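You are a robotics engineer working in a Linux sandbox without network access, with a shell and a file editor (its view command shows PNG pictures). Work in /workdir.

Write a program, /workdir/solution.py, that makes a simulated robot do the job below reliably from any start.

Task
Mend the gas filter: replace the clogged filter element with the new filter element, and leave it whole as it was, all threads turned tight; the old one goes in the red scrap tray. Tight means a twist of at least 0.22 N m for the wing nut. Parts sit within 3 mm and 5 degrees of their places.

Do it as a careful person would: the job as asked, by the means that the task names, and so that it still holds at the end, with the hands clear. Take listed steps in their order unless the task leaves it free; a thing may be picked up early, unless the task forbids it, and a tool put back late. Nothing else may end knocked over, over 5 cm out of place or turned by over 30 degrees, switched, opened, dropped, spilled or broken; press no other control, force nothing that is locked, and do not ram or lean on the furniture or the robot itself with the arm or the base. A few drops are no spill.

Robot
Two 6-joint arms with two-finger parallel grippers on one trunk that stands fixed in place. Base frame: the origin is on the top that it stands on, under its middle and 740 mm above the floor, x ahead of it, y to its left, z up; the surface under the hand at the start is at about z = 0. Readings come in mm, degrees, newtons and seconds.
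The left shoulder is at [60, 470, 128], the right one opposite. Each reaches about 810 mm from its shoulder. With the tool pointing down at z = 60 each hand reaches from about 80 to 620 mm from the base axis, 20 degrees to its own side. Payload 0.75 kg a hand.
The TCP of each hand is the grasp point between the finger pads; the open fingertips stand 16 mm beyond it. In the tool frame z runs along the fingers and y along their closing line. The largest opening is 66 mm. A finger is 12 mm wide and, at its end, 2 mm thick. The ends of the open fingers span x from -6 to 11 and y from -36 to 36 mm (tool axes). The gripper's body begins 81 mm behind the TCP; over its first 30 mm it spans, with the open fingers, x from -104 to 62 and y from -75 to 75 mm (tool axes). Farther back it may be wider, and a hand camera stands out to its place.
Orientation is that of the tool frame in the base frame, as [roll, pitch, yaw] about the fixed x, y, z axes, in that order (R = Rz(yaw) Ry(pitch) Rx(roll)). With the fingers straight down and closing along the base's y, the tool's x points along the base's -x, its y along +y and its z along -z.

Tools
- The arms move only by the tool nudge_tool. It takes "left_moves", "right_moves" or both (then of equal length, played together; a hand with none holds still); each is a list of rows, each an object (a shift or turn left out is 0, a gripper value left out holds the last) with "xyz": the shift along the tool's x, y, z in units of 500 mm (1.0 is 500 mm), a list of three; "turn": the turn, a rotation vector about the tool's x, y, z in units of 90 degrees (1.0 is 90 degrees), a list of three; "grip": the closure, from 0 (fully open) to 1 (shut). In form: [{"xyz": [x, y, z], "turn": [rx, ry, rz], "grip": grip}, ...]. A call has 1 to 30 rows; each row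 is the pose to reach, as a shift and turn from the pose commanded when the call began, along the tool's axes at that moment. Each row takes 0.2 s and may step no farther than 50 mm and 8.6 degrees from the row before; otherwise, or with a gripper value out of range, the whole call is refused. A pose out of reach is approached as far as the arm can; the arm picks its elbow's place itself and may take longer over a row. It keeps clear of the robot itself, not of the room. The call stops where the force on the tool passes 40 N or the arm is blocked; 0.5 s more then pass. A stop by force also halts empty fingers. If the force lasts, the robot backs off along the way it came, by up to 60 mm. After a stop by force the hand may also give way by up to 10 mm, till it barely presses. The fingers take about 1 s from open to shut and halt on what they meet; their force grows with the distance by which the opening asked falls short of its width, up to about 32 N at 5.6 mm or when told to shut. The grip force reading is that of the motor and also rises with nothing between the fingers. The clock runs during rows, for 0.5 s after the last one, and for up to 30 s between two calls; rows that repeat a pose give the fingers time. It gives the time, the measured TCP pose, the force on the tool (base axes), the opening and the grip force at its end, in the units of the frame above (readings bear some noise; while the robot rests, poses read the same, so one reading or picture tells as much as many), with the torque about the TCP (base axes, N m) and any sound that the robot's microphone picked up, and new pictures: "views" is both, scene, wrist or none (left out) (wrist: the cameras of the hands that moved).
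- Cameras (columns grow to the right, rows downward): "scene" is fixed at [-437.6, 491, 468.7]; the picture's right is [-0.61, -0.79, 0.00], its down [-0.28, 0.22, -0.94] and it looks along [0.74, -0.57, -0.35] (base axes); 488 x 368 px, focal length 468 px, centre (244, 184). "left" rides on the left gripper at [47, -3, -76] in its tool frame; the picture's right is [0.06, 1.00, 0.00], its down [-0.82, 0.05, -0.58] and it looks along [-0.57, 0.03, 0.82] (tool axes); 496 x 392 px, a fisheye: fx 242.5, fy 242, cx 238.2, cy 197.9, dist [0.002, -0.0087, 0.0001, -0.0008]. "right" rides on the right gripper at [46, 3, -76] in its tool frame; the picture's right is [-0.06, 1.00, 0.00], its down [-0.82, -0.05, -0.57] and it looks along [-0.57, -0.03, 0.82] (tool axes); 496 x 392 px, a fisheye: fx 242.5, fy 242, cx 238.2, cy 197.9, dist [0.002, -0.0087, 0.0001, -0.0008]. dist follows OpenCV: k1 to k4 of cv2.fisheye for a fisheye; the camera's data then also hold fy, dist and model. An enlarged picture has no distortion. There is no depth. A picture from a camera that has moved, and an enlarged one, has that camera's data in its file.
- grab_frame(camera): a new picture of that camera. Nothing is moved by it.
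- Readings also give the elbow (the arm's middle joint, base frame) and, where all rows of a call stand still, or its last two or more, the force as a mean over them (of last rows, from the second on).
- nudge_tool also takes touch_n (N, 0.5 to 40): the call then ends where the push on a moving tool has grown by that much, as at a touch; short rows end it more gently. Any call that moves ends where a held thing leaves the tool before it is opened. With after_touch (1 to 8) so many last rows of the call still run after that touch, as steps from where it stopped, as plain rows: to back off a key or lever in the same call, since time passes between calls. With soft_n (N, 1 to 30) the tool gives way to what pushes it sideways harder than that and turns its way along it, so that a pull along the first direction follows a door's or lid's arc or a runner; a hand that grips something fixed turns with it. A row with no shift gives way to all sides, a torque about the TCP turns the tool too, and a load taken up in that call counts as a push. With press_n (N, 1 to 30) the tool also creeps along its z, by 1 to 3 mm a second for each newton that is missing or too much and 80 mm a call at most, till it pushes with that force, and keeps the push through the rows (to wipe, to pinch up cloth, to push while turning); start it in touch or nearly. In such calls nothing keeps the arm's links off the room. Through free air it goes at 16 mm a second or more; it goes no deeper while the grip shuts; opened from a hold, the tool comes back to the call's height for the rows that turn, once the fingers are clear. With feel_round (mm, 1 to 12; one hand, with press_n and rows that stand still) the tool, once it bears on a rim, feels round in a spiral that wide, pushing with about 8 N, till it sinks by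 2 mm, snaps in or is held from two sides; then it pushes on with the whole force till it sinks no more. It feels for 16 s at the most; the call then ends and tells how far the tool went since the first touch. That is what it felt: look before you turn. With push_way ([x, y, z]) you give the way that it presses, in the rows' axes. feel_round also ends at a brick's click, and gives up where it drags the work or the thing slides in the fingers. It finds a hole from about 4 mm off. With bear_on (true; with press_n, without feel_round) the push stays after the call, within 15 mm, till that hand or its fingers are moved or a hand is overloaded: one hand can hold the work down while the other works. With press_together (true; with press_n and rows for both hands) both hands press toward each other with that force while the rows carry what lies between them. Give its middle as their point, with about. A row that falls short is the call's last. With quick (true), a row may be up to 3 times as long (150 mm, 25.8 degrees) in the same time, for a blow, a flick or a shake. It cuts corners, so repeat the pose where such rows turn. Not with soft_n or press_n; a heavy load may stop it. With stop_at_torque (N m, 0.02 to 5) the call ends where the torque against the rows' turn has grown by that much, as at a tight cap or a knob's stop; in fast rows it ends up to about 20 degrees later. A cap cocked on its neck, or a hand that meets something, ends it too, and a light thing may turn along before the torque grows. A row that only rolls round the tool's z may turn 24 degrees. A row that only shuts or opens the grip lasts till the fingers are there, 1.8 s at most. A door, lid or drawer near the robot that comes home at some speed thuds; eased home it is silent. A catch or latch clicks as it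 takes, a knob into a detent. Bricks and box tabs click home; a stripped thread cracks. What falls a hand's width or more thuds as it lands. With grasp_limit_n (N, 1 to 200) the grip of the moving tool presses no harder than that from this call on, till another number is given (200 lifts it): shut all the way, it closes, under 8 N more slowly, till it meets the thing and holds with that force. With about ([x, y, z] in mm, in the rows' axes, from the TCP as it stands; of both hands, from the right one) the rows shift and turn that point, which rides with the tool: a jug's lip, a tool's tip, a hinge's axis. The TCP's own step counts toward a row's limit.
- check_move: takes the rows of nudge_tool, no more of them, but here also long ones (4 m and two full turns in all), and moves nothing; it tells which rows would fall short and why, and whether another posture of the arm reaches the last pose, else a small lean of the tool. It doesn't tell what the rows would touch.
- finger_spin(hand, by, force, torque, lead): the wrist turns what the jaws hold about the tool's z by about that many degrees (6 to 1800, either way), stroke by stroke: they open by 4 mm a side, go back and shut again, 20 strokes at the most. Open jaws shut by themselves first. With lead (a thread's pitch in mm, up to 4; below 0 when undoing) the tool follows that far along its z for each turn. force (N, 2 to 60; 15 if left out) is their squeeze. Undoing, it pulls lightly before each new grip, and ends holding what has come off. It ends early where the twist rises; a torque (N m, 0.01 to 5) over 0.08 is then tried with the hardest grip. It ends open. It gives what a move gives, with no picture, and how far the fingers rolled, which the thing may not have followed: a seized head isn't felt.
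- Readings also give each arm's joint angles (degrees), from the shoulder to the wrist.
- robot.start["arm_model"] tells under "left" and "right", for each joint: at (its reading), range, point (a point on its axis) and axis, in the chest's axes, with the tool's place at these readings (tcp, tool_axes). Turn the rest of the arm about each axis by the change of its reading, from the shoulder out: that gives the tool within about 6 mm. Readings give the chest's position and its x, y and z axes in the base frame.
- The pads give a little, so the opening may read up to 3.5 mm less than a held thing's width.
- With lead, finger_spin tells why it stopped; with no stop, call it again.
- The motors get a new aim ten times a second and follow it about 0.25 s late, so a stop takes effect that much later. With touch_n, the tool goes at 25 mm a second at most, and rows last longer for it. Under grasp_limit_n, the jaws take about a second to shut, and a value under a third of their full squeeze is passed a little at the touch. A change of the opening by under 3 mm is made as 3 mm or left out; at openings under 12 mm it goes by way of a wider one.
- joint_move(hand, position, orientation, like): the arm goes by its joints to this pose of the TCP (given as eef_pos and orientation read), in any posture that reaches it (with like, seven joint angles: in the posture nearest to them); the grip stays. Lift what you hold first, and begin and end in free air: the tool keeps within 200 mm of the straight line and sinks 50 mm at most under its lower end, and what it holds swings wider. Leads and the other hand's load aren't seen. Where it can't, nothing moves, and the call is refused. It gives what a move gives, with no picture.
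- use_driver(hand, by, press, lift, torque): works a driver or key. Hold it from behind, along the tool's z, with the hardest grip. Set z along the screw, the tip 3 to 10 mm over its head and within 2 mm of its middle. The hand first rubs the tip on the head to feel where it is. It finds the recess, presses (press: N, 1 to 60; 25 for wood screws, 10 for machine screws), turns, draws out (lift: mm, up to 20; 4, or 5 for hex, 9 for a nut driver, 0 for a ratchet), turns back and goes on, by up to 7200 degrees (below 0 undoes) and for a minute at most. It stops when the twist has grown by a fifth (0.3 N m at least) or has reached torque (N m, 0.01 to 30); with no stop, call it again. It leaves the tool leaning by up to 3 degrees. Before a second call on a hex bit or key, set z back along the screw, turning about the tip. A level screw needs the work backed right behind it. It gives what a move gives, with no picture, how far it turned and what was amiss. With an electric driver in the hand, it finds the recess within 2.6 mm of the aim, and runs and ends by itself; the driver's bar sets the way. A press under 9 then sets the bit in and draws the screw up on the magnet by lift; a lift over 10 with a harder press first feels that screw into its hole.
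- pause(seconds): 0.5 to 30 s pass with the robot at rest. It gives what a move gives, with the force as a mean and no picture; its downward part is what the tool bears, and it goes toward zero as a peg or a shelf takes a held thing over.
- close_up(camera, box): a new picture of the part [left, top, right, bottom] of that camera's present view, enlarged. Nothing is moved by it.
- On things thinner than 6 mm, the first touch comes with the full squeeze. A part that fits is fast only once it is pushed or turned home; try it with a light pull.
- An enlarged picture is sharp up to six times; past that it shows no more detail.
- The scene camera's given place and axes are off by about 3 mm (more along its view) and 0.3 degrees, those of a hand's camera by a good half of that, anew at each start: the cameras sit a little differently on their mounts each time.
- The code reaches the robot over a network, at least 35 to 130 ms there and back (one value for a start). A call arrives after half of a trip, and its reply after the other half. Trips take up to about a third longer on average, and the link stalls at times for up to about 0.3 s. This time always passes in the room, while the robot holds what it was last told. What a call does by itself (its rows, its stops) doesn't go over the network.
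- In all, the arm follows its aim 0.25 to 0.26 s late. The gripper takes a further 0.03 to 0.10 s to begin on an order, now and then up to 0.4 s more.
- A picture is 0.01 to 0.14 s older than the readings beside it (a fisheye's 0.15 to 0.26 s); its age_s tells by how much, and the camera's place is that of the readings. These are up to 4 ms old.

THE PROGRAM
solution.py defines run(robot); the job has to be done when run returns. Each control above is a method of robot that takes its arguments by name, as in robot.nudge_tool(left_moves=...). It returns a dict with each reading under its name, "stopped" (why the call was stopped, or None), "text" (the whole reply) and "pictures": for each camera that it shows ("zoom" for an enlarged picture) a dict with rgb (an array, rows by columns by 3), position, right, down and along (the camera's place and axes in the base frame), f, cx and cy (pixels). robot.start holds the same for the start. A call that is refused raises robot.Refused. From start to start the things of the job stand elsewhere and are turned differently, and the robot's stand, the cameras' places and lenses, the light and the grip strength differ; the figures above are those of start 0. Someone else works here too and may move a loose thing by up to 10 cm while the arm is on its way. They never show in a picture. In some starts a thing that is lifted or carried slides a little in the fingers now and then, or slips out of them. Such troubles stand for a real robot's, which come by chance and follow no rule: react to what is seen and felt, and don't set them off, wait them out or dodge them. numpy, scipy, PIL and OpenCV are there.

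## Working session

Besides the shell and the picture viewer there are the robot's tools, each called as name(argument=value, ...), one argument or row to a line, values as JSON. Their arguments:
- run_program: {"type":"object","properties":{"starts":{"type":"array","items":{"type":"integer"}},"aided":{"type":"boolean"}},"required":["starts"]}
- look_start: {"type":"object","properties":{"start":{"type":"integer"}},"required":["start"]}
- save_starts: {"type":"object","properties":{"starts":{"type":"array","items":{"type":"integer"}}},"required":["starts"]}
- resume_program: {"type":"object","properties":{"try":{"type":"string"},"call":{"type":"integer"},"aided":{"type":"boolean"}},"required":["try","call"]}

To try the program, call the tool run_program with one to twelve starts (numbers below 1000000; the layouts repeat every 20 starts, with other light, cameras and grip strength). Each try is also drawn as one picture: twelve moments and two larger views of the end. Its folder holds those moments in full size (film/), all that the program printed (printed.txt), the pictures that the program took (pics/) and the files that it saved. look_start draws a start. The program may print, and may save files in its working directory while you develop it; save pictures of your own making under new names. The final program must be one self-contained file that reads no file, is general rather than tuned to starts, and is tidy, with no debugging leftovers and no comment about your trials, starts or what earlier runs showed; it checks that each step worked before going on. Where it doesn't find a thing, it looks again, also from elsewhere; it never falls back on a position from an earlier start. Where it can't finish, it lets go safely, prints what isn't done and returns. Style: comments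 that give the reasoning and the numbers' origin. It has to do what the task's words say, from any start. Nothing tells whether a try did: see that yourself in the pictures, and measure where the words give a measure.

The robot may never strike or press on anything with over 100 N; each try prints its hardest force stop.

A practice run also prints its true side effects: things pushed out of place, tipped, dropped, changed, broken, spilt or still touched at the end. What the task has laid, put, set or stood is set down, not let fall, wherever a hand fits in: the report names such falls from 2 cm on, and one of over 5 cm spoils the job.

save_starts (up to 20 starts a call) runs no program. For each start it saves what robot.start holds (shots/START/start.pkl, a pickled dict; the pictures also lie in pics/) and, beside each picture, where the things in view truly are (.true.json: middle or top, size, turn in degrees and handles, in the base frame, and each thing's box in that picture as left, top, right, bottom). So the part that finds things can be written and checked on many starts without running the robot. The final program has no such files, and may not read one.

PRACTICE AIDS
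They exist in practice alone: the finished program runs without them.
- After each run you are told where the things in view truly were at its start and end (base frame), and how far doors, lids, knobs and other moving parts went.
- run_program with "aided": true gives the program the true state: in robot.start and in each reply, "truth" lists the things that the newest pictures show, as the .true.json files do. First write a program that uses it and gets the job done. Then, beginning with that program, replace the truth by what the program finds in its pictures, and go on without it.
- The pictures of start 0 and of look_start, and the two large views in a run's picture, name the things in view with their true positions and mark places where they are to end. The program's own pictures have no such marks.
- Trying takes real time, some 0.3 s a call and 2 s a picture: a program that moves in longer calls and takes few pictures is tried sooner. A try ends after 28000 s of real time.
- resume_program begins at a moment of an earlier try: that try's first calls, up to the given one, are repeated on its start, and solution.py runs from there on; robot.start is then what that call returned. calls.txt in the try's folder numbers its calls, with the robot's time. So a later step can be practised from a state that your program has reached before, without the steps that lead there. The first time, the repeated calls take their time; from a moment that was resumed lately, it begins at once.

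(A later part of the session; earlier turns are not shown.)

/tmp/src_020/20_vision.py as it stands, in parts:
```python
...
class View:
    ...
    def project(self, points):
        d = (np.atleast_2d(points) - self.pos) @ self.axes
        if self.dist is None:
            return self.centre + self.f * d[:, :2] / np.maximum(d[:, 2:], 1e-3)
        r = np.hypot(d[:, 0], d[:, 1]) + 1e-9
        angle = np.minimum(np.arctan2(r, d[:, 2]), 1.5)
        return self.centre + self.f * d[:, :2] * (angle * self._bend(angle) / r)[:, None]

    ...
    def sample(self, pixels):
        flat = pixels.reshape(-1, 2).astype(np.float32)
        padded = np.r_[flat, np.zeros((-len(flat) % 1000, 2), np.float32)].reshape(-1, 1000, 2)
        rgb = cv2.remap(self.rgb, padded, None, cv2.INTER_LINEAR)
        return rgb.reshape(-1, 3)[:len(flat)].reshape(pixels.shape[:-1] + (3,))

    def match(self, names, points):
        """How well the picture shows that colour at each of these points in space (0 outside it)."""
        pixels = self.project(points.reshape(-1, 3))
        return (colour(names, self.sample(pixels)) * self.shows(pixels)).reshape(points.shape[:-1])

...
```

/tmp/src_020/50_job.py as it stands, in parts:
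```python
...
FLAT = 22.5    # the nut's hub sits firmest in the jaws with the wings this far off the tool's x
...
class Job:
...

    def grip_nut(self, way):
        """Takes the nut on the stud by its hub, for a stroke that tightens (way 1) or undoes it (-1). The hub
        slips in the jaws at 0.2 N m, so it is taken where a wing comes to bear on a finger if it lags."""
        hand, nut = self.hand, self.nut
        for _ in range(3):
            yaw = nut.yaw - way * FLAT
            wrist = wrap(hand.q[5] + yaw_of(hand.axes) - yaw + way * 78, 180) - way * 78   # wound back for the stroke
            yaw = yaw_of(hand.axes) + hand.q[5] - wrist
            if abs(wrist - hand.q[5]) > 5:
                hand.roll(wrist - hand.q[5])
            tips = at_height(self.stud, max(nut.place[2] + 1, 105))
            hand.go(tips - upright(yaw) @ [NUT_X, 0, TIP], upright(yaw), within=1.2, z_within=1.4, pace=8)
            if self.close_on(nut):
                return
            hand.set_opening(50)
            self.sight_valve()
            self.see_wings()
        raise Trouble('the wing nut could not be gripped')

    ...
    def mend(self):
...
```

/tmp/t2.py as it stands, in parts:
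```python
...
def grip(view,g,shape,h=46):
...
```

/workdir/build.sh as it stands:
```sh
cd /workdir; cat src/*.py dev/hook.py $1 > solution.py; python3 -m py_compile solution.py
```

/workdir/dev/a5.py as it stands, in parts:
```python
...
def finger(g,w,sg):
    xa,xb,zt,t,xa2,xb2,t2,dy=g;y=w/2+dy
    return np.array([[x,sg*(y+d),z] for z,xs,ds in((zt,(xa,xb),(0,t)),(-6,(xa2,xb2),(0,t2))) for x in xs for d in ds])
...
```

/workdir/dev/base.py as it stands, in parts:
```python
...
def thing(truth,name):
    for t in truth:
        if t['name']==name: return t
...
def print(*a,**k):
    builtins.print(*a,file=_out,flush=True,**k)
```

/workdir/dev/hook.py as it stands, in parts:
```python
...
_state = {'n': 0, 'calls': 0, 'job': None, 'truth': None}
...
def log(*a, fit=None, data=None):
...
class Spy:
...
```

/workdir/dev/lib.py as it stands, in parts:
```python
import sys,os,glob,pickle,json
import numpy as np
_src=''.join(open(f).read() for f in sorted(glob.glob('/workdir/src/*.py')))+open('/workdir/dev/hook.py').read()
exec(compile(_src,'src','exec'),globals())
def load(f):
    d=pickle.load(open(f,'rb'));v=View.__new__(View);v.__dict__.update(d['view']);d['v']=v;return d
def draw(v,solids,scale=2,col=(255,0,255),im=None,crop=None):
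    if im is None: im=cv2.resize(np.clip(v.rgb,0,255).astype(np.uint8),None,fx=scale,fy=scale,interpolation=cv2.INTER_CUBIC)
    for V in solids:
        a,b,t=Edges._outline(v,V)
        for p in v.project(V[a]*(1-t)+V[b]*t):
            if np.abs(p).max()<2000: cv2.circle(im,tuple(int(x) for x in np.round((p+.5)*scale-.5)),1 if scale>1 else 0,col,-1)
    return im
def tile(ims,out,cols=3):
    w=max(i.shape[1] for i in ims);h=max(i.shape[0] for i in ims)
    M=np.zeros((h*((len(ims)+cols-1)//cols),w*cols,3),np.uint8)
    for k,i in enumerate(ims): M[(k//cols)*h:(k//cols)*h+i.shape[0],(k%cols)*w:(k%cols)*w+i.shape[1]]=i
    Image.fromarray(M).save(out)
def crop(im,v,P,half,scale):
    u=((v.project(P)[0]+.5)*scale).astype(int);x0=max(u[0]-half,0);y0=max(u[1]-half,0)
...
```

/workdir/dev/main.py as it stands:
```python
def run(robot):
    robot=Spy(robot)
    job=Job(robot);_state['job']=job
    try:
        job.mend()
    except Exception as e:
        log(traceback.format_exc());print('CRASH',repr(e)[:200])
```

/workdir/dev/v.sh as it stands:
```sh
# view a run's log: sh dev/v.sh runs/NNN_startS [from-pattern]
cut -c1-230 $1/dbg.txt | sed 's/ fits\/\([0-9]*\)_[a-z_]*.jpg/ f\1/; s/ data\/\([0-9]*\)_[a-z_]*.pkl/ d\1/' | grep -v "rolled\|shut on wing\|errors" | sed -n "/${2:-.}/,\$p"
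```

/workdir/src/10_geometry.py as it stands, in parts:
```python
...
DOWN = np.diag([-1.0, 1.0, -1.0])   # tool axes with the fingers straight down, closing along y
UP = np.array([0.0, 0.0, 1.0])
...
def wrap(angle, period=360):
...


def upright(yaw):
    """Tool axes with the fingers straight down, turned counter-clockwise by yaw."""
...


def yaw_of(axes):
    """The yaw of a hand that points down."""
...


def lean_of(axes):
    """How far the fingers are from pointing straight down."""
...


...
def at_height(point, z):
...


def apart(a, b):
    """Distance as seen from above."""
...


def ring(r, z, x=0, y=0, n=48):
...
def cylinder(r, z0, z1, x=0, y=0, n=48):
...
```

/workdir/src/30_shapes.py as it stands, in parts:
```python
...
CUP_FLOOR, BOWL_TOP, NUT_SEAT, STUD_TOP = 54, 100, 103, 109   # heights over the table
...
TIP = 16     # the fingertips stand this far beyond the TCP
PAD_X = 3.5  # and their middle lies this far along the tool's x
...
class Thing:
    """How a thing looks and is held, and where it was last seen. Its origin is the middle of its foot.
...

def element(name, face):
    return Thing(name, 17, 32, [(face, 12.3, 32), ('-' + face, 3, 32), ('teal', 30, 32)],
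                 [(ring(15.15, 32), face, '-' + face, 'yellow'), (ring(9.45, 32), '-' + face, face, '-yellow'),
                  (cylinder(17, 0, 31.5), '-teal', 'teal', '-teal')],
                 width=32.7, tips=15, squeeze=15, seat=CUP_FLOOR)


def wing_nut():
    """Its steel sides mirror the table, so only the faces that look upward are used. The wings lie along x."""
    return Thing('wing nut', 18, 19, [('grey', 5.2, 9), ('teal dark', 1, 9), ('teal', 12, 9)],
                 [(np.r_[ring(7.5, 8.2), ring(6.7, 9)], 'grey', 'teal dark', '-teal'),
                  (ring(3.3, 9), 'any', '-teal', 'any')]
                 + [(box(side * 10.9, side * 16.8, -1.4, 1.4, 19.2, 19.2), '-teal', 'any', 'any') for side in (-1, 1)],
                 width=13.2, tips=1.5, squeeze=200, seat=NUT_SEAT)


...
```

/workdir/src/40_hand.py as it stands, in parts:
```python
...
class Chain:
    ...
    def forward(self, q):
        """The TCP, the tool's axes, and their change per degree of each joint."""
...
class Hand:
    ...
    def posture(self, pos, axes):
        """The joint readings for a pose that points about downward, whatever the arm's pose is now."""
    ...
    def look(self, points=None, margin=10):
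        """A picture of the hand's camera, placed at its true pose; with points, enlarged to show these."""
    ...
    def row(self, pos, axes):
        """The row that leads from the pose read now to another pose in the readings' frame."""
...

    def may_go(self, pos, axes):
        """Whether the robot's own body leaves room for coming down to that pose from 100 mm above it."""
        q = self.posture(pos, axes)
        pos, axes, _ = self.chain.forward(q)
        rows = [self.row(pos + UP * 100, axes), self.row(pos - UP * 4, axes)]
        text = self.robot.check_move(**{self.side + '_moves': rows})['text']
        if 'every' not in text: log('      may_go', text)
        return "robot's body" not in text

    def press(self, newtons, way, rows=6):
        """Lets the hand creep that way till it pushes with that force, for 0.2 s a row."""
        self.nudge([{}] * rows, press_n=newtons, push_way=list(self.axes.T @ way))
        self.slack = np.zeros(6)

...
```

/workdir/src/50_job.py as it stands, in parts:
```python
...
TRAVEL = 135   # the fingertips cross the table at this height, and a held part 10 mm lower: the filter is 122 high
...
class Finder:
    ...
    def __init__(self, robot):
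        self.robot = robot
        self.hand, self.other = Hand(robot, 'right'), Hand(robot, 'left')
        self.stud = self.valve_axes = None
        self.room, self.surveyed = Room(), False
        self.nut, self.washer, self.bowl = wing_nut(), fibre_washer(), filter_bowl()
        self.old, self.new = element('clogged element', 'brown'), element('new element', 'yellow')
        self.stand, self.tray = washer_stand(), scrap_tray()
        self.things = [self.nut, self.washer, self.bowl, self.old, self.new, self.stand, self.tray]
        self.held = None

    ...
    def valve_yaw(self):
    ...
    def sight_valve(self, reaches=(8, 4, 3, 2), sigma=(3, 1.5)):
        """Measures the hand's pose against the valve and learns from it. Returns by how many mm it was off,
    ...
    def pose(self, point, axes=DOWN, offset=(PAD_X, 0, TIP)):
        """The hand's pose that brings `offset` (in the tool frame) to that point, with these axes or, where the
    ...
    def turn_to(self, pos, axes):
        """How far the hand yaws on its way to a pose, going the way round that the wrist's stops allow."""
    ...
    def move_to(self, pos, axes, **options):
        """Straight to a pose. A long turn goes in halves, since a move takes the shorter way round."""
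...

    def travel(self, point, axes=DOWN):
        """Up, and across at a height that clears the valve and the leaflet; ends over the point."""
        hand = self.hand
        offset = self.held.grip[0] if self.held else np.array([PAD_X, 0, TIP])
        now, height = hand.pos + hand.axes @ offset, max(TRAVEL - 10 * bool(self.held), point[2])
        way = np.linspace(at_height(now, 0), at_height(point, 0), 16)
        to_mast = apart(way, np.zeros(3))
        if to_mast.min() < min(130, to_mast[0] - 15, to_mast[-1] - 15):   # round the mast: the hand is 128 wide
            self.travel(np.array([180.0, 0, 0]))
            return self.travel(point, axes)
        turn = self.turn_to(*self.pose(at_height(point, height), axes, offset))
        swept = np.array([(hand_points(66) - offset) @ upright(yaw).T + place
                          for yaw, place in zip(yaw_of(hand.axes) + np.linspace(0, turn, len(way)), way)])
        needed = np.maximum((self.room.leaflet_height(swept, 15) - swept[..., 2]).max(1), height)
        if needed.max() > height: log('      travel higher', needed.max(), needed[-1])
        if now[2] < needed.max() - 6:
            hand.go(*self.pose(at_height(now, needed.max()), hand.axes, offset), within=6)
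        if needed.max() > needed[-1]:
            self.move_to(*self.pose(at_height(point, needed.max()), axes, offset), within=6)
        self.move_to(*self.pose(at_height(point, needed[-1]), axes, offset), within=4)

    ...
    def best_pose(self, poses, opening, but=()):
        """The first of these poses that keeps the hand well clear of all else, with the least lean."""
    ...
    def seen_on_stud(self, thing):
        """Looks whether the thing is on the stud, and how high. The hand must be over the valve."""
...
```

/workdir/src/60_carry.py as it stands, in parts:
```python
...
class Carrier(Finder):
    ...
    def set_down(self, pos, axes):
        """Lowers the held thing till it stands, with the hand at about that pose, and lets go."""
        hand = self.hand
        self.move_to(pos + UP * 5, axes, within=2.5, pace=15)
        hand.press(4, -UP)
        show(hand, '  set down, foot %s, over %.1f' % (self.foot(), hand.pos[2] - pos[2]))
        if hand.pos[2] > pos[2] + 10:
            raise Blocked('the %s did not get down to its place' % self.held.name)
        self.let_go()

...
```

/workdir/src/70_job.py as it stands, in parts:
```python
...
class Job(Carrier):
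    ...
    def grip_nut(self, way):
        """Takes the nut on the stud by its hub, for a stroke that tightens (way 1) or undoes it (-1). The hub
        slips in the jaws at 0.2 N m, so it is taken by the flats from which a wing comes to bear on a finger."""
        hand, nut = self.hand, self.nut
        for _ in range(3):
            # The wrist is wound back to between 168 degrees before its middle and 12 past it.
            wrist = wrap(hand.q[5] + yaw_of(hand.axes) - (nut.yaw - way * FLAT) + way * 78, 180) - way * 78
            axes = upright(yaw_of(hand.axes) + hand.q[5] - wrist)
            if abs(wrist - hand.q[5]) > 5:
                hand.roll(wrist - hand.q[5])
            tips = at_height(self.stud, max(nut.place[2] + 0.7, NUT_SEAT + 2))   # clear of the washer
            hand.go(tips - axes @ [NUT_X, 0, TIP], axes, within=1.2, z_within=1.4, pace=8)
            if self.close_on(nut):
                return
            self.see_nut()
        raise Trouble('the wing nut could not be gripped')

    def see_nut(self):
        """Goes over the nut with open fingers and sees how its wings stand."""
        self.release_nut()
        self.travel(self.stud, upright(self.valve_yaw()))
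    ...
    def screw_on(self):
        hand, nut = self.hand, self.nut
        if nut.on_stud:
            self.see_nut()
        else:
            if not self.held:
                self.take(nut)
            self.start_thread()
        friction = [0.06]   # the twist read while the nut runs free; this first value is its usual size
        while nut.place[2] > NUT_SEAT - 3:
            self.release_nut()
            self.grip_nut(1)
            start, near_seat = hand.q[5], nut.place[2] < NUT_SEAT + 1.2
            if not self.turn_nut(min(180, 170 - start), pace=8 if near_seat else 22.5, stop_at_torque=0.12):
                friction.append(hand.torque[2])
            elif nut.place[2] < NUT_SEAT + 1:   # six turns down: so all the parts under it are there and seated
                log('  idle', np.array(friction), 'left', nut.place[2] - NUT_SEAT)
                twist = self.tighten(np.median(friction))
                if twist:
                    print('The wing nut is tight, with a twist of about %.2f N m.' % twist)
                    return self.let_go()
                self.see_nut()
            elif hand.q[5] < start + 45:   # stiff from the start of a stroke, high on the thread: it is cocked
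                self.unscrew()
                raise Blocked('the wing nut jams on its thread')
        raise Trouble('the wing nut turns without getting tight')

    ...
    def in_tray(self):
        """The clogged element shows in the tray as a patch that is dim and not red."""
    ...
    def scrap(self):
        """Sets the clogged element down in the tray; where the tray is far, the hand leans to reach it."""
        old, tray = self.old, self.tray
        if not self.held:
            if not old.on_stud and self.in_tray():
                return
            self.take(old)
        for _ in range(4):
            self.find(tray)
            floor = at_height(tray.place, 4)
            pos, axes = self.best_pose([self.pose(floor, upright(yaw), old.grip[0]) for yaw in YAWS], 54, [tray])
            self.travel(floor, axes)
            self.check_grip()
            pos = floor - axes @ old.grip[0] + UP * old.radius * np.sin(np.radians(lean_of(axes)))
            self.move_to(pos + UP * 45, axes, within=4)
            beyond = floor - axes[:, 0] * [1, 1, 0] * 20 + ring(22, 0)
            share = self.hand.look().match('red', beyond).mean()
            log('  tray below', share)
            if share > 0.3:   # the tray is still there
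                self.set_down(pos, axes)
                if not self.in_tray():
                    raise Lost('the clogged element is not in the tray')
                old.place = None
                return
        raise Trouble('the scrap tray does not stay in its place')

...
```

```bash
cd /workdir && python3 - <<'E'
p='src/50_job.py';s=open(p).read()
a=s.index("    def travel(self");b=s.index("        turn = self.turn_to(*self.pose(at_height(point, height)")
s=s[:a]+'''    def travel(self, point, axes=DOWN):
        """Ends over the point. The hand sweeps 128 mm round the TCP, so it gives the mast that wide a berth."""
        to_mast = apart(np.linspace(self.hand.pos, point, 16), np.zeros(3))
        if to_mast.min() < min(128, to_mast[0] - 15, to_mast[-1] - 15):
            self.cross_to(np.array([180.0, 0, 0]), DOWN)
        self.cross_to(point, axes)

    def cross_to(self, point, axes):
        """Up, and straight across at a height that clears the valve and the leaflet."""
        hand = self.hand
        offset = self.held.grip[0] if self.held else np.array([PAD_X, 0, TIP])
        now, height = hand.pos + hand.axes @ offset, max(TRAVEL - 10 * bool(self.held), point[2])
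        way = np.linspace(at_height(now, 0), at_height(point, 0), 16)
'''+s[b:]
open(p,'w').write(s)
p='src/70_job.py';s=open(p).read()
a=s.index("    def grip_nut(self");b=s.index("            tips = at_height(self.stud, max(nut")
s=s[:a]+'''    def wind_back(self, way):
        """Rolls the open hand back for a stroke that tightens (way 1) or undoes the nut (-1); returns its axes.
        The hub slips in the jaws at 0.2 N m, so it gets the flats from which a wing comes to bear on a finger."""
        hand = self.hand
        roll = yaw_of(hand.axes) - (self.nut.yaw - way * FLAT)
        roll = wrap(hand.q[5] + roll + way * 78, 180) - way * 78 - hand.q[5]   # to within 168 of the wrist's middle
        axes = upright(yaw_of(hand.axes) - roll)
        if abs(roll) > 5:
            hand.roll(roll)
        return axes

    def grip_nut(self, way):
        """Takes the nut on the stud by its hub."""
        hand, nut = self.hand, self.nut
        for _ in range(3):
            axes = self.wind_back(way)
'''+s[b:]
s=s.replace('''        self.see_nut()
        for k in range(24):
            self.grip_nut(-1)
            if k == 0:
                self.sight_valve()   # the wrist's error differs with its turn
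''','''        self.see_nut()
        self.wind_back(-1)
        self.sight_valve()   # the hand's error differs with the wrist's turn
        for _ in range(24):
            self.grip_nut(-1)
''')
s=s.replace("        while nut.place[2] > NUT_SEAT - 3:\n","        for _ in range(24):\n")
open(p,'w').write(s)
E
sh build.sh dev/main.py
cat > /tmp/t1.py <<'E'
exec(open('/workdir/dev/lib.py').read())
import re
ims=[]
for s in (20,22,23,24,25,26):
    for l in open(f'runs/020_start{s}/dbg.txt'):
        if 'grip clogged' in l:
            d=load(f'runs/020_start{s}/'+re.search(r'data/\S+',l).group(0));v=d['v'];o,a=d['extra']
            ims.append(cv2.resize(np.clip(v.rgb*1.5,0,255).astype(np.uint8),(372,294)))
            print(s,[np.median(v.sample(v.project(ring(r,32)@a.T+o)),0).round() for r in (8.5,12.3,16.2)],re.search(r'origin \[.*?\] (\[.*?\] \[.*?\])',l).group(1))
tile(ims,'/tmp/m.png',3)
E
python3 /tmp/t1.py
```

```text
20 [array([48., 47., 44.], dtype=float32), array([62., 52., 44.], dtype=float32), array([44., 43., 40.], dtype=float32)] [85 66 67] [0.45 0.57 0.28]
22 [array([58., 53., 45.], dtype=float32), array([66., 54., 45.], dtype=float32), array([59., 67., 65.], dtype=float32)] [78 62 72] [0.42 0.53 0.3 ]
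23 [array([47., 46., 43.], dtype=float32), array([64., 53., 43.], dtype=float32), array([52., 53., 51.], dtype=float32)] [96 67 84] [0.52 0.58 0.35]
24 [array([50., 49., 44.], dtype=float32), array([60., 50., 40.], dtype=float32), array([61., 61., 55.], dtype=float32)] [79 64  0] [0.42 0.55 0.  ]
25 [array([49., 46., 43.], dtype=float32), array([63., 50., 40.], dtype=float32), array([51., 47., 44.], dtype=float32)] [71 48 79] [0.38 0.41 0.33]
26 [array([46., 44., 40.], dtype=float32), array([58., 47., 37.], dtype=float32), array([50., 48., 44.], dtype=float32)] [75 51 86] [0.41 0.44 0.36]
```

View /tmp/m.png

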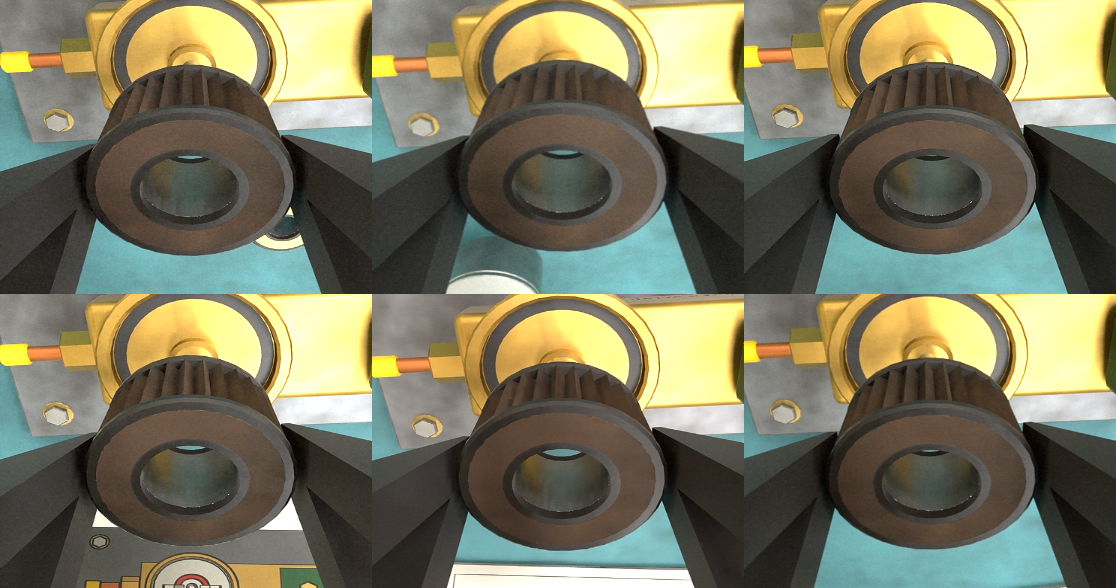

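```bash
cd /workdir && python3 - <<'E'
p='src/30_shapes.py';s=open(p).read()
a=s.index("def element(");b=s.index("def wing_nut")
s=s[:a]+'''def new_element():
    """Its top shows a yellow ring between two black rims."""
    return Thing('new element', 17, 32, [('yellow', 12.3, 32), ('-yellow', 3, 32), ('teal', 30, 32)],
                 [(ring(15.15, 32), 'yellow', '-yellow', 'yellow'), (ring(9.45, 32), '-yellow', 'yellow', '-yellow'),
                  (cylinder(17, 0, 31.5), '-teal', 'teal', '-teal')], width=32.7, tips=15, squeeze=15, seat=CUP_FLOOR)


def clogged_element():
    """It is dark all over, so only its silhouette is used."""
    return Thing('clogged element', 17, 32, [('dark brown', 12.3, 32), ('dark brown', 8, 20), ('teal', 32, 16)],
                 [(cylinder(17, 0, 31.5), 'dark brown', 'any', '-light')],
                 width=32.7, tips=15, squeeze=15, seat=CUP_FLOOR)


'''+s[b:]
open(p,'w').write(s)
p='src/50_job.py';s=open(p).read()
s=s.replace("element('clogged element', 'brown'), element('new element', 'yellow')","clogged_element(), new_element()")
open(p,'w').write(s)
E
cat > dev/t_stud.py <<'E'
class TJob(Job):
    def reach_for(self, thing, opening):
        if thing.on_stud:
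            self.travel(self.stud, upright(self.valve_yaw()))
            t=copy.copy(thing); log('TEST there', t.name, self.seen_on_stud(t))
        return super().reach_for(thing, opening)
    def take(self, thing):
        if thing is self.new or (thing is self.bowl and not thing.on_stud):
            self.travel(self.stud, upright(self.valve_yaw()))
            for o in ((self.old, self.new) if thing is self.new else (self.bowl, self.washer)):
                t=copy.copy(o); log('TEST absent', t.name, self.seen_on_stud(t))
        return super().take(thing)
def run(robot):
    robot=Spy(robot)
    job=TJob(robot);_state['job']=job
    try:
        job.mend()
    except Exception as e:
        log(traceback.format_exc());print('CRASH',repr(e)[:200])
E
sh build.sh dev/t_stud.py
```

```text
(no output)
```

run_program(
  starts=[21,26,29,37],
  aided=true,
)

```text
start 21: the program ran to its end; ended at 350 s after 294 calls; force stops 0; side effects: none; picture: runs/022_start21/film.png
truly, at the start (base frame, mm): new filter element middle [173.0, -227.0, 16.0], turned -140.0 degrees; filter bowl middle [170.0, -60.0, 77.0], turned -90.0 degrees; red fibre washer middle [170.0, -60.0, 101.0], turned -90.0 degrees; wing nut middle [170.0, -60.0, 112.0], turned -90.0 degrees; scrap top [102.0, 165.0, 4.0], turned -111.0 degrees; pipe tee middle [560.0, 500.0, 24.0], turned -65.0 degrees; washer stand middle [230.0, -300.0, 13.0], turned -90.0 degrees; leaflet middle [421.0, -52.0, 133.0], turned -88.0 degrees; length of timber middle [560.0, -520.0, 19.0], turned -94.0 degrees
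truly, at the end (base frame, mm): new filter element middle [173.0, -227.0, 16.0], turned -140.0 degrees; filter bowl middle [261.0, -192.0, 23.0], turned -157.0 degrees; red fibre washer middle [230.0, -300.0, 23.0], turned -88.0 degrees; wing nut middle [78.0, -203.0, 10.0], turned 160.0 degrees; clogged filter element middle [343.0, -338.0, 16.0], turned -94.0 degrees; scrap top [102.0, 165.0, 4.0], turned -111.0 degrees; pipe tee middle [560.0, 500.0, 24.0], turned -65.0 degrees; washer stand middle [230.0, -300.0, 13.0], turned -90.0 degrees; leaflet middle [421.0, -52.0, 133.0], turned -88.0 degrees; red scrap tray middle [102.0, 165.0, 15.0], turned -111.0 degrees
Stopped: a place is out of reach. Not done: put the clogged element in the scrap tray; put the new element in; put the bowl back; put the washer back; screw the wing nut on tight.

start 26: the program ran to its end; ended at 768 s after 636 calls; force stops 0; side effects: none; picture: runs/022_start26/film.png
truly, at the start (base frame, mm): new filter element middle [92.0, -67.0, 16.0], turned 54.0 degrees; filter bowl middle [220.0, -110.0, 77.0], turned -90.0 degrees; red fibre washer middle [220.0, -110.0, 101.0], turned -90.0 degrees; wing nut middle [220.0, -110.0, 112.0], turned -90.0 degrees; scrap top [125.0, 181.0, 4.0], turned -94.0 degrees; washer stand middle [280.0, -350.0, 13.0], turned -90.0 degrees; leaflet middle [483.0, -11.0, 133.0], turned -82.0 degrees; red scrap tray middle [125.0, 181.0, 15.0], turned -94.0 degrees
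truly, at the end (base frame, mm): new filter element middle [220.0, -109.0, 70.0], turned 90.0 degrees; filter bowl middle [219.0, -110.0, 77.0], turned -90.0 degrees; red fibre washer middle [220.0, -110.0, 101.0], turned -89.0 degrees; wing nut middle [220.0, -110.0, 112.0], turned -16.0 degrees; clogged filter element middle [125.0, 187.0, 20.0], turned -95.0 degrees; scrap top [125.0, 181.0, 4.0], turned -94.0 degrees; washer stand middle [279.0, -348.0, 13.0], turned -90.0 degrees; leaflet middle [483.0, -11.0, 133.0], turned -82.0 degrees; red scrap tray middle [125.0, 181.0, 15.0], turned -94.0 degrees; pipe tee middle [611.0, 450.0, 24.0], turned -65.0 degrees
The wing nut is tight, with a twist of about 0.37 N m.
The filter is mended.

start 29: the program ran to its end; ended at 751 s after 671 calls; force stops 0; side effects: none; picture: runs/022_start29/film.png
truly, at the start (base frame, mm): new filter element middle [41.0, -159.0, 16.0], turned -29.0 degrees; filter bowl middle [220.0, -110.0, 77.0], turned -90.0 degrees; red fibre washer middle [220.0, -110.0, 101.0], turned -90.0 degrees; wing nut middle [220.0, -110.0, 112.0], turned -90.0 degrees; scrap top [197.0, 136.0, 4.0], turned -56.0 degrees; washer stand middle [280.0, -350.0, 13.0], turned -90.0 degrees; leaflet middle [500.0, -103.0, 133.0], turned -107.0 degrees; pipe tee middle [611.0, 450.0, 24.0], turned -65.0 degrees
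truly, at the end (base frame, mm): filter bowl middle [220.0, -111.0, 77.0], turned -91.0 degrees; red fibre washer middle [220.0, -111.0, 101.0], turned -93.0 degrees; wing nut middle [220.0, -110.0, 112.0], turned -7.0 degrees; clogged filter element middle [194.0, 139.0, 20.0], turned -93.0 degrees; scrap top [197.0, 136.0, 4.0], turned -56.0 degrees; washer stand middle [281.0, -348.0, 13.0], turned -90.0 degrees; leaflet middle [500.0, -103.0, 133.0], turned -107.0 degrees; pipe tee middle [611.0, 450.0, 24.0], turned -65.0 degrees; red scrap tray middle [197.0, 136.0, 15.0], turned -56.0 degrees
The wing nut is tight, with a twist of about 0.36 N m.
The filter is mended.

start 37: the program ran to its end; ended at 771 s after 611 calls; force stops 0; side effects: none; picture: runs/022_start37/film.png
truly, at the start (base frame, mm): new filter element middle [107.0, -307.0, 16.0], turned 17.0 degrees; filter bowl middle [270.0, -160.0, 77.0], turned -90.0 degrees; red fibre washer middle [270.0, -160.0, 101.0], turned -90.0 degrees; wing nut middle [270.0, -160.0, 112.0], turned -90.0 degrees; scrap top [146.0, 128.0, 4.0], turned -110.0 degrees; washer stand middle [330.0, -400.0, 13.0], turned -90.0 degrees; pipe tee middle [661.0, 400.0, 24.0], turned -65.0 degrees; leaflet middle [456.0, -126.0, 133.0], turned -87.0 degrees
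truly, at the end (base frame, mm): filter bowl middle [269.0, -160.0, 77.0], turned -90.0 degrees; red fibre washer middle [270.0, -161.0, 101.0], turned -89.0 degrees; wing nut middle [270.0, -160.0, 112.0], turned 162.0 degrees; clogged filter element middle [148.0, 134.0, 20.0], turned -89.0 degrees; scrap top [146.0, 128.0, 4.0], turned -110.0 degrees; leaflet middle [456.0, -126.0, 133.0], turned -87.0 degrees; washer stand middle [330.0, -400.0, 13.0], turned -90.0 degrees; pipe tee middle [661.0, 400.0, 24.0], turned -65.0 degrees
The wing nut is tight, with a twist of about 0.37 N m.
The filter is mended.
```

```bash
cd /workdir && sh dev/v.sh runs/022_start21 "===== put the clog" | grep -v "truth\|^  File\|^    " | cut -c1-210 | head -24; for s in 26 29 37; do echo == $s; grep "on_stud\|TEST\|in tray\|tray below\|best_pose\|may_go\|MISHAP\|miss \|shut on washer" runs/022_start$s/dbg.txt | sed 's/ fits.*//; s/ data.*//; s/pos .* w / w /' | cut -c1-120 | awk '/TEST/{printf "   -> %s %s\n",$3,$NF;next}{print}' | head -42; done | head -90
```

```text
[247] ===== put the clogged element in the scrap tray 
[251] sight [-0.05  0.12 -0.06  0.08 -0.01  0.07] [242  29  41  22  24  17  17  10   0] [0.16 0.18 0.11 0.06 0.06 0.03] f046
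[253] on_stud clogged element [ 0.12  0.15 -1.06] [139] [0.73] f047 d048
[253] TEST there clogged element True 
[255] sight [ 0.13 -0.2   0.1   0.03  0.   -0.  ] [243  30  39  26  25  17  17  10   0] [0.16 0.18 0.11 0.06 0.06 0.03] f049
[261]   shut on clogged element pos [178.34 -53.17  85.23] rot [ 0.21  0.07 -2.47] F [-0.1  0.  -0.8] T [0.1  0.04 0.03] w 33.2 12.5 q6 77.49 t 303.7 
[268]     [-0.43 -0.21  1.12  0.04  0.25 -1.24] [153] [-0.49 -0.21  1.21  0.01  0.46 -1.34] [154] 
[268] grip clogged element [-0.43 -0.21  1.12  0.04  0.25 -1.24] origin [ 2.38 -0.22 32.35] [153] [0.64] [0.08 0.03 0.12 0.15 0.27 1.42] f050 d051
[272]   tray (121.00668334960938, 184.4991455078125) (132.05796813964844, 118.93781280517578) 
[273]   >> check_move None ['right hand would fall short: row 1 (row 1: the arm is stretched; short by 10.0 mm and 9.0 degrees; another posture of the arm reaches the last pose)'] 
[273]       may_go right hand would fall short: row 1 (row 1: the arm is stretched; short by 10.0 mm and 9.0 degrees; another posture of the arm reaches the last pose) 
[273] best_pose -0.26 lean 18.0 score 8.0 8.0 
[276]     [-0.01  0.03 -0.17 -0.02  0.3   0.66] [119] [-0.01  0.03 -0.18 -0.04  0.32 -2.26] [124] 
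[276] grip clogged element [-0.01  0.03 -0.17 -0.02  0.3   0.66] origin [ 2.45 -0.18 32.18] [119] [0.49] [0.08 0.02 0.11 0.12 0.27 1.6 ] f052 d053
[276] Traceback (most recent call last):
<run_path>.Trouble: a place is out of reach
 
[278] park [ 335. -340.    0.] 80.0 
[283]   >> check_move None ['every row is in reach'] 
[283] best_pose -0.0 lean 0.0 score 35.0 35.0 
== 26
[152] best_pose -45.0 lean 0.15 score 35.0 35.0 
[170] on_stud washer [ 0.11  0.02 -0.17] [155] [1.]
   -> there True
[177]   shut on washer  w 20.7 33.2 q6 60.05 t 230.1 
[187] best_pose 0.0 lean 0.2 score 35.0 35.0 
[209] on_stud bowl [ 0.99  0.85 -3.06] [185  15] [0.95 0.52]
   -> there True
[228] best_pose 0.0 lean 0.5 score 35.0 35.0 
[245] on_stud clogged element [ 0.08 -0.07 -0.97] [160] [0.84]
   -> there True
[264]       may_go right hand would fall short: row 1 (row 1: the arm is stretched; short by 13.0 mm and 11.0 degrees; a
[264] best_pose -0.22 lean 22.0 score 2.0 2.0 
[270]   tray below 0.44 
[281] in tray 0.96 
[288] on_stud clogged element [-0.06  0.06 -0.34] [18] [0.09]
   -> absent False
[292] on_stud new element [-0.2   0.07  7.  ] [24 10] [0.15 0.1 ]
   -> absent False
[300]       may_go right hand would fall short: row 1, 2 (row 1: joint 6 at its end (1 is at the shoulder); short by 20.
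[300] best_pose -70.0 lean 0.0 score 25.0 25.0 
[323] best_pose 20.0 lean 10.0 score 15.0 15.0 
[340] best_pose -0.01 lean 9.83 score 20.0 20.0 
[358] best_pose -45.0 lean 0.0 score 35.0 35.0 
[396] on_stud new element [-0.04  0.3  -1.26] [149  88] [0.94 0.89]
[403] on_stud bowl [-0.15  0.16  7.12] [ 6 24] [0.03 0.77]
   -> absent False
[407] on_stud washer [0. 0. 0.] [0] [0.]
   -> absent False
[414] best_pose -0.0 lean 0.0 score 35.0 35.0 
[445] on_stud bowl [ 0.37  0.15 -2.34] [178  10] [0.93 0.34]
[455] best_pose -0.0 lean 0.0 score 35.0 35.0 
[462]   shut on washer  w 20.7 33.0 q6 28.33 t 535.9 
[486] on_stud washer [ 0.22  0.41 -0.15] [157] [1.]
[496] best_pose -44.65 lean 0.0 score 35.0 35.0 
== 29
[153] best_pose 0.0 lean 0.44 score 35.0 35.0 
[171] on_stud washer [ 0.05 -0.13 -0.13] [154] [1.]
   -> there True
[180]   shut on washer  w 20.9 33.3 q6 64.09 t 221.7 
[193] best_pose -70.0 lean 0.24 score 35.0 35.0 
[222] on_stud bowl [ 0.88 -0.49 -2.61] [152  17] [0.78 0.59]
   -> there True
[242] best_pose -0.0 lean 0.18 score 35.0 35.0 
[260] on_stud clogged element [ 0.04 -0.01 -0.7 ] [150] [0.78]
   -> there True
[285]       may_go right hand would fall short: row 1 (row 1: the arm is stretched; short by 35.0 mm and 1.0 degrees; an
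[285] best_pose -0.16 lean 10.0 score 20.0 20.0 
[291]   tray below 0.49 
[294]       miss 3 [-0.08  2.49  7.68] [ 3.1 15.4  5.3] [78.43 55.88 37.84 -1.81 75.71 78.52] 
[295]       miss 4 [-0.5 -1.1 -7.6] [ -3.2 -17.4  -1.6] [78.46 56.36 34.06 -1.87 78.38 78.43] 
[305] in tray 1.0 
[312] on_stud clogged element [-0.11  0.14 -0.54] [13] [0.07]
   -> absent False
[316] on_stud new element [0.12 0.03 4.72] [19 14] [0.12 0.14]
   -> absent False
[325] best_pose -0.0 lean 0.0 score 35.0 35.0 
[369] on_stud new element [-0.6   0.41 -0.32] [147  88] [0.93 0.9 ]
[376] on_stud bowl [-0.08 -0.14  6.67] [ 7 21] [0.03 0.68]
   -> absent False
[380] on_stud washer [0. 0. 0.] [0] [0.]
   -> absent False
[387] best_pose -0.0 lean 0.0 score 35.0 35.0 
[398] best_pose -0.0 lean 0.0 score 35.0 35.0 
[408] best_pose -0.0 lean 0.0 score 35.0 35.0 
[449] on_stud bowl [ 0.63 -0.06 -1.82] [157  16] [0.81 0.55]
[459] best_pose -70.0 lean 0.0 score 35.0 35.0 
[468]   shut on washer  w 20.9 32.9 q6 99.24 t 495.8 
[493] on_stud washer [ 0.1  -0.57 -0.38] [157] [1.]
[503] best_pose -0.04 lean 0.0 score 35.0 35.0 
[514] best_pose -0.07 lean 0.0 score 35.0 35.0 
== 37
[155] best_pose 90.0 lean 0.17 score 35.0 35.0 
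[173] on_stud washer [ 0.11 -0.04 -0.53] [155] [1.]
   -> there True
[181]   shut on washer  w 20.8 33.1 q6 56.45 t 243.3 
[191]       may_go right hand would fall short: row 1, 2 (row 1: joint 6 at its end (1 is at the shoulder); short by 3.0
[191] best_pose -180.0 lean 0.6 score 33.5 33.5 
[218] on_stud bowl [ 1.26  0.38 -3.08] [190  18] [0.97 0.62]
   -> there True
[241] best_pose -0.0 lean 0.63 score 33.5 33.5 
[259] on_stud clogged element [ 0.17  0.05 -0.95] [159] [0.84]
   -> there True
[282]       may_go right hand would fall short: row 1 (row 1: the arm is stretched; short by 22.0 mm and 20.0 degrees; a
[282] best_pose -0.09 lean 8.0 score 23.0 23.0 
[288]   tray below 0.5 
[298] in tray 1.0 
[305] on_stud clogged element [-0.11  0.08 -1.38] [17] [0.09]
   -> absent False
[309] on_stud new element [-0.05 -0.22  7.8 ] [20 13] [0.12 0.13]
```

```bash
cd /workdir && python3 - <<'E'
p='src/40_hand.py';s=open(p).read()
a=s.index("    def may_go(self");b=s.index("    def press(self")
s=s[:a]+'''    def may_go(self, pos, axes):
        """Whether the robot's own body leaves room for that pose, and for 5 mm below it."""
        pos, axes, _ = self.chain.forward(self.posture(pos, axes))
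        text = self.robot.check_move(**{self.side + '_moves': [self.row(pos - UP * 5, axes)]})['text']
        if 'every' not in text: log('      may_go', text)
        return "robot's body" not in text and 'no clear posture' not in text

'''+s[b:]
open(p,'w').write(s)
p='src/70_job.py';s=open(p).read()
a=s.index("            pos = floor - axes @ old.grip[0]");b=s.index("                if not self.in_tray():\n                    raise Lost")
s=s[:a]+'''            self.move_to(*self.pose(floor + UP * 60, axes, old.grip[0]), within=5)
            share = self.hand.look().match('teal', floor + ring(38, 0)).mean()
            log('  tray below', share)
            if share < 0.1:   # the tray is still there
                rim = old.radius * np.sin(np.radians(lean_of(axes)))   # leaning, it lands on its edge
                self.set_down(floor + UP * rim - axes @ old.grip[0], axes)
'''+s[b:]
s=s.replace("            pos, axes = self.best_pose([self.pose(floor,","            _, axes = self.best_pose([self.pose(floor,")
open(p,'w').write(s)
p='src/60_carry.py';s=open(p).read()
s=s.replace("self.move_to(pos + UP * 5, axes, within=2.5, pace=15)\n        hand.press(4, -UP)","self.move_to(pos + UP * 8, axes, within=4, pace=15)\n        hand.press(4, -UP, rows=8)")
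s=s.replace("if hand.pos[2] > pos[2] + 10:","if hand.pos[2] > pos[2] + 8:")
open(p,'w').write(s)
E
sh build.sh dev/main.py
cat > dev/sum.py <<'E'
import sys,glob,re,numpy as np
for d in sorted(glob.glob('/workdir/runs/%s_start*'%sys.argv[1]),key=lambda d:int(d.split('start')[1])):
    L=open(d+'/dbg.txt').read();out=[]
    for m in re.finditer(r'\[(\d+)\] grip ([a-z ]+) \[(.*?)\]',L):
        x=list(map(float,m.group(3).split()))
        if abs(x[2])>2.5 or abs(x[0])>2.5 or abs(x[4])>4: out.append('slide[%s] %s %.1f %.1f %.0f'%(m.group(1),m.group(2),x[0],x[2],x[4]))
    out+=['%s %s'%m for m in re.findall(r'(\[\d+\]) (MISHAP.*)',L)]
    out+=['lean%s %s'%m for m in re.findall(r'(\[\d+\]) best_pose \S+ lean (\S+) score',L) if float(m[1])>5][1:]
    out+=['score%s %s'%m for m in re.findall(r'(\[\d+\]) best_pose \S+ lean \S+ score (\S+)',L) if float(m[1])<1]
    out+=['n_lower %d'%(int(k)+1) for k in re.findall(r'lower (\d+) ',L) if int(k) in (5,11)]
    out+=['over %s'%x for x in re.findall(r'over (-?[\d.]+) pos',L) if abs(float(x))>3.5]
    out+=['tray %s/%s'%(re.findall(r'tray below (\S+)',L),re.findall(r'in tray (\S+)',L))]
    out+=['left '+x for x in re.findall(r' left (-?[\d.]+)',L)]
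    out+=['%s×%d'%(k,L.count(k)) for k in ('  miss ',"robot's body",'passed its limit','out of reach','spot ') if L.count(k)>(12 if k in('  miss ','spot ') else 0)]
    print(d.split('start')[1],'; '.join(out).replace("'",''))
E
```

```text
(no output)
```

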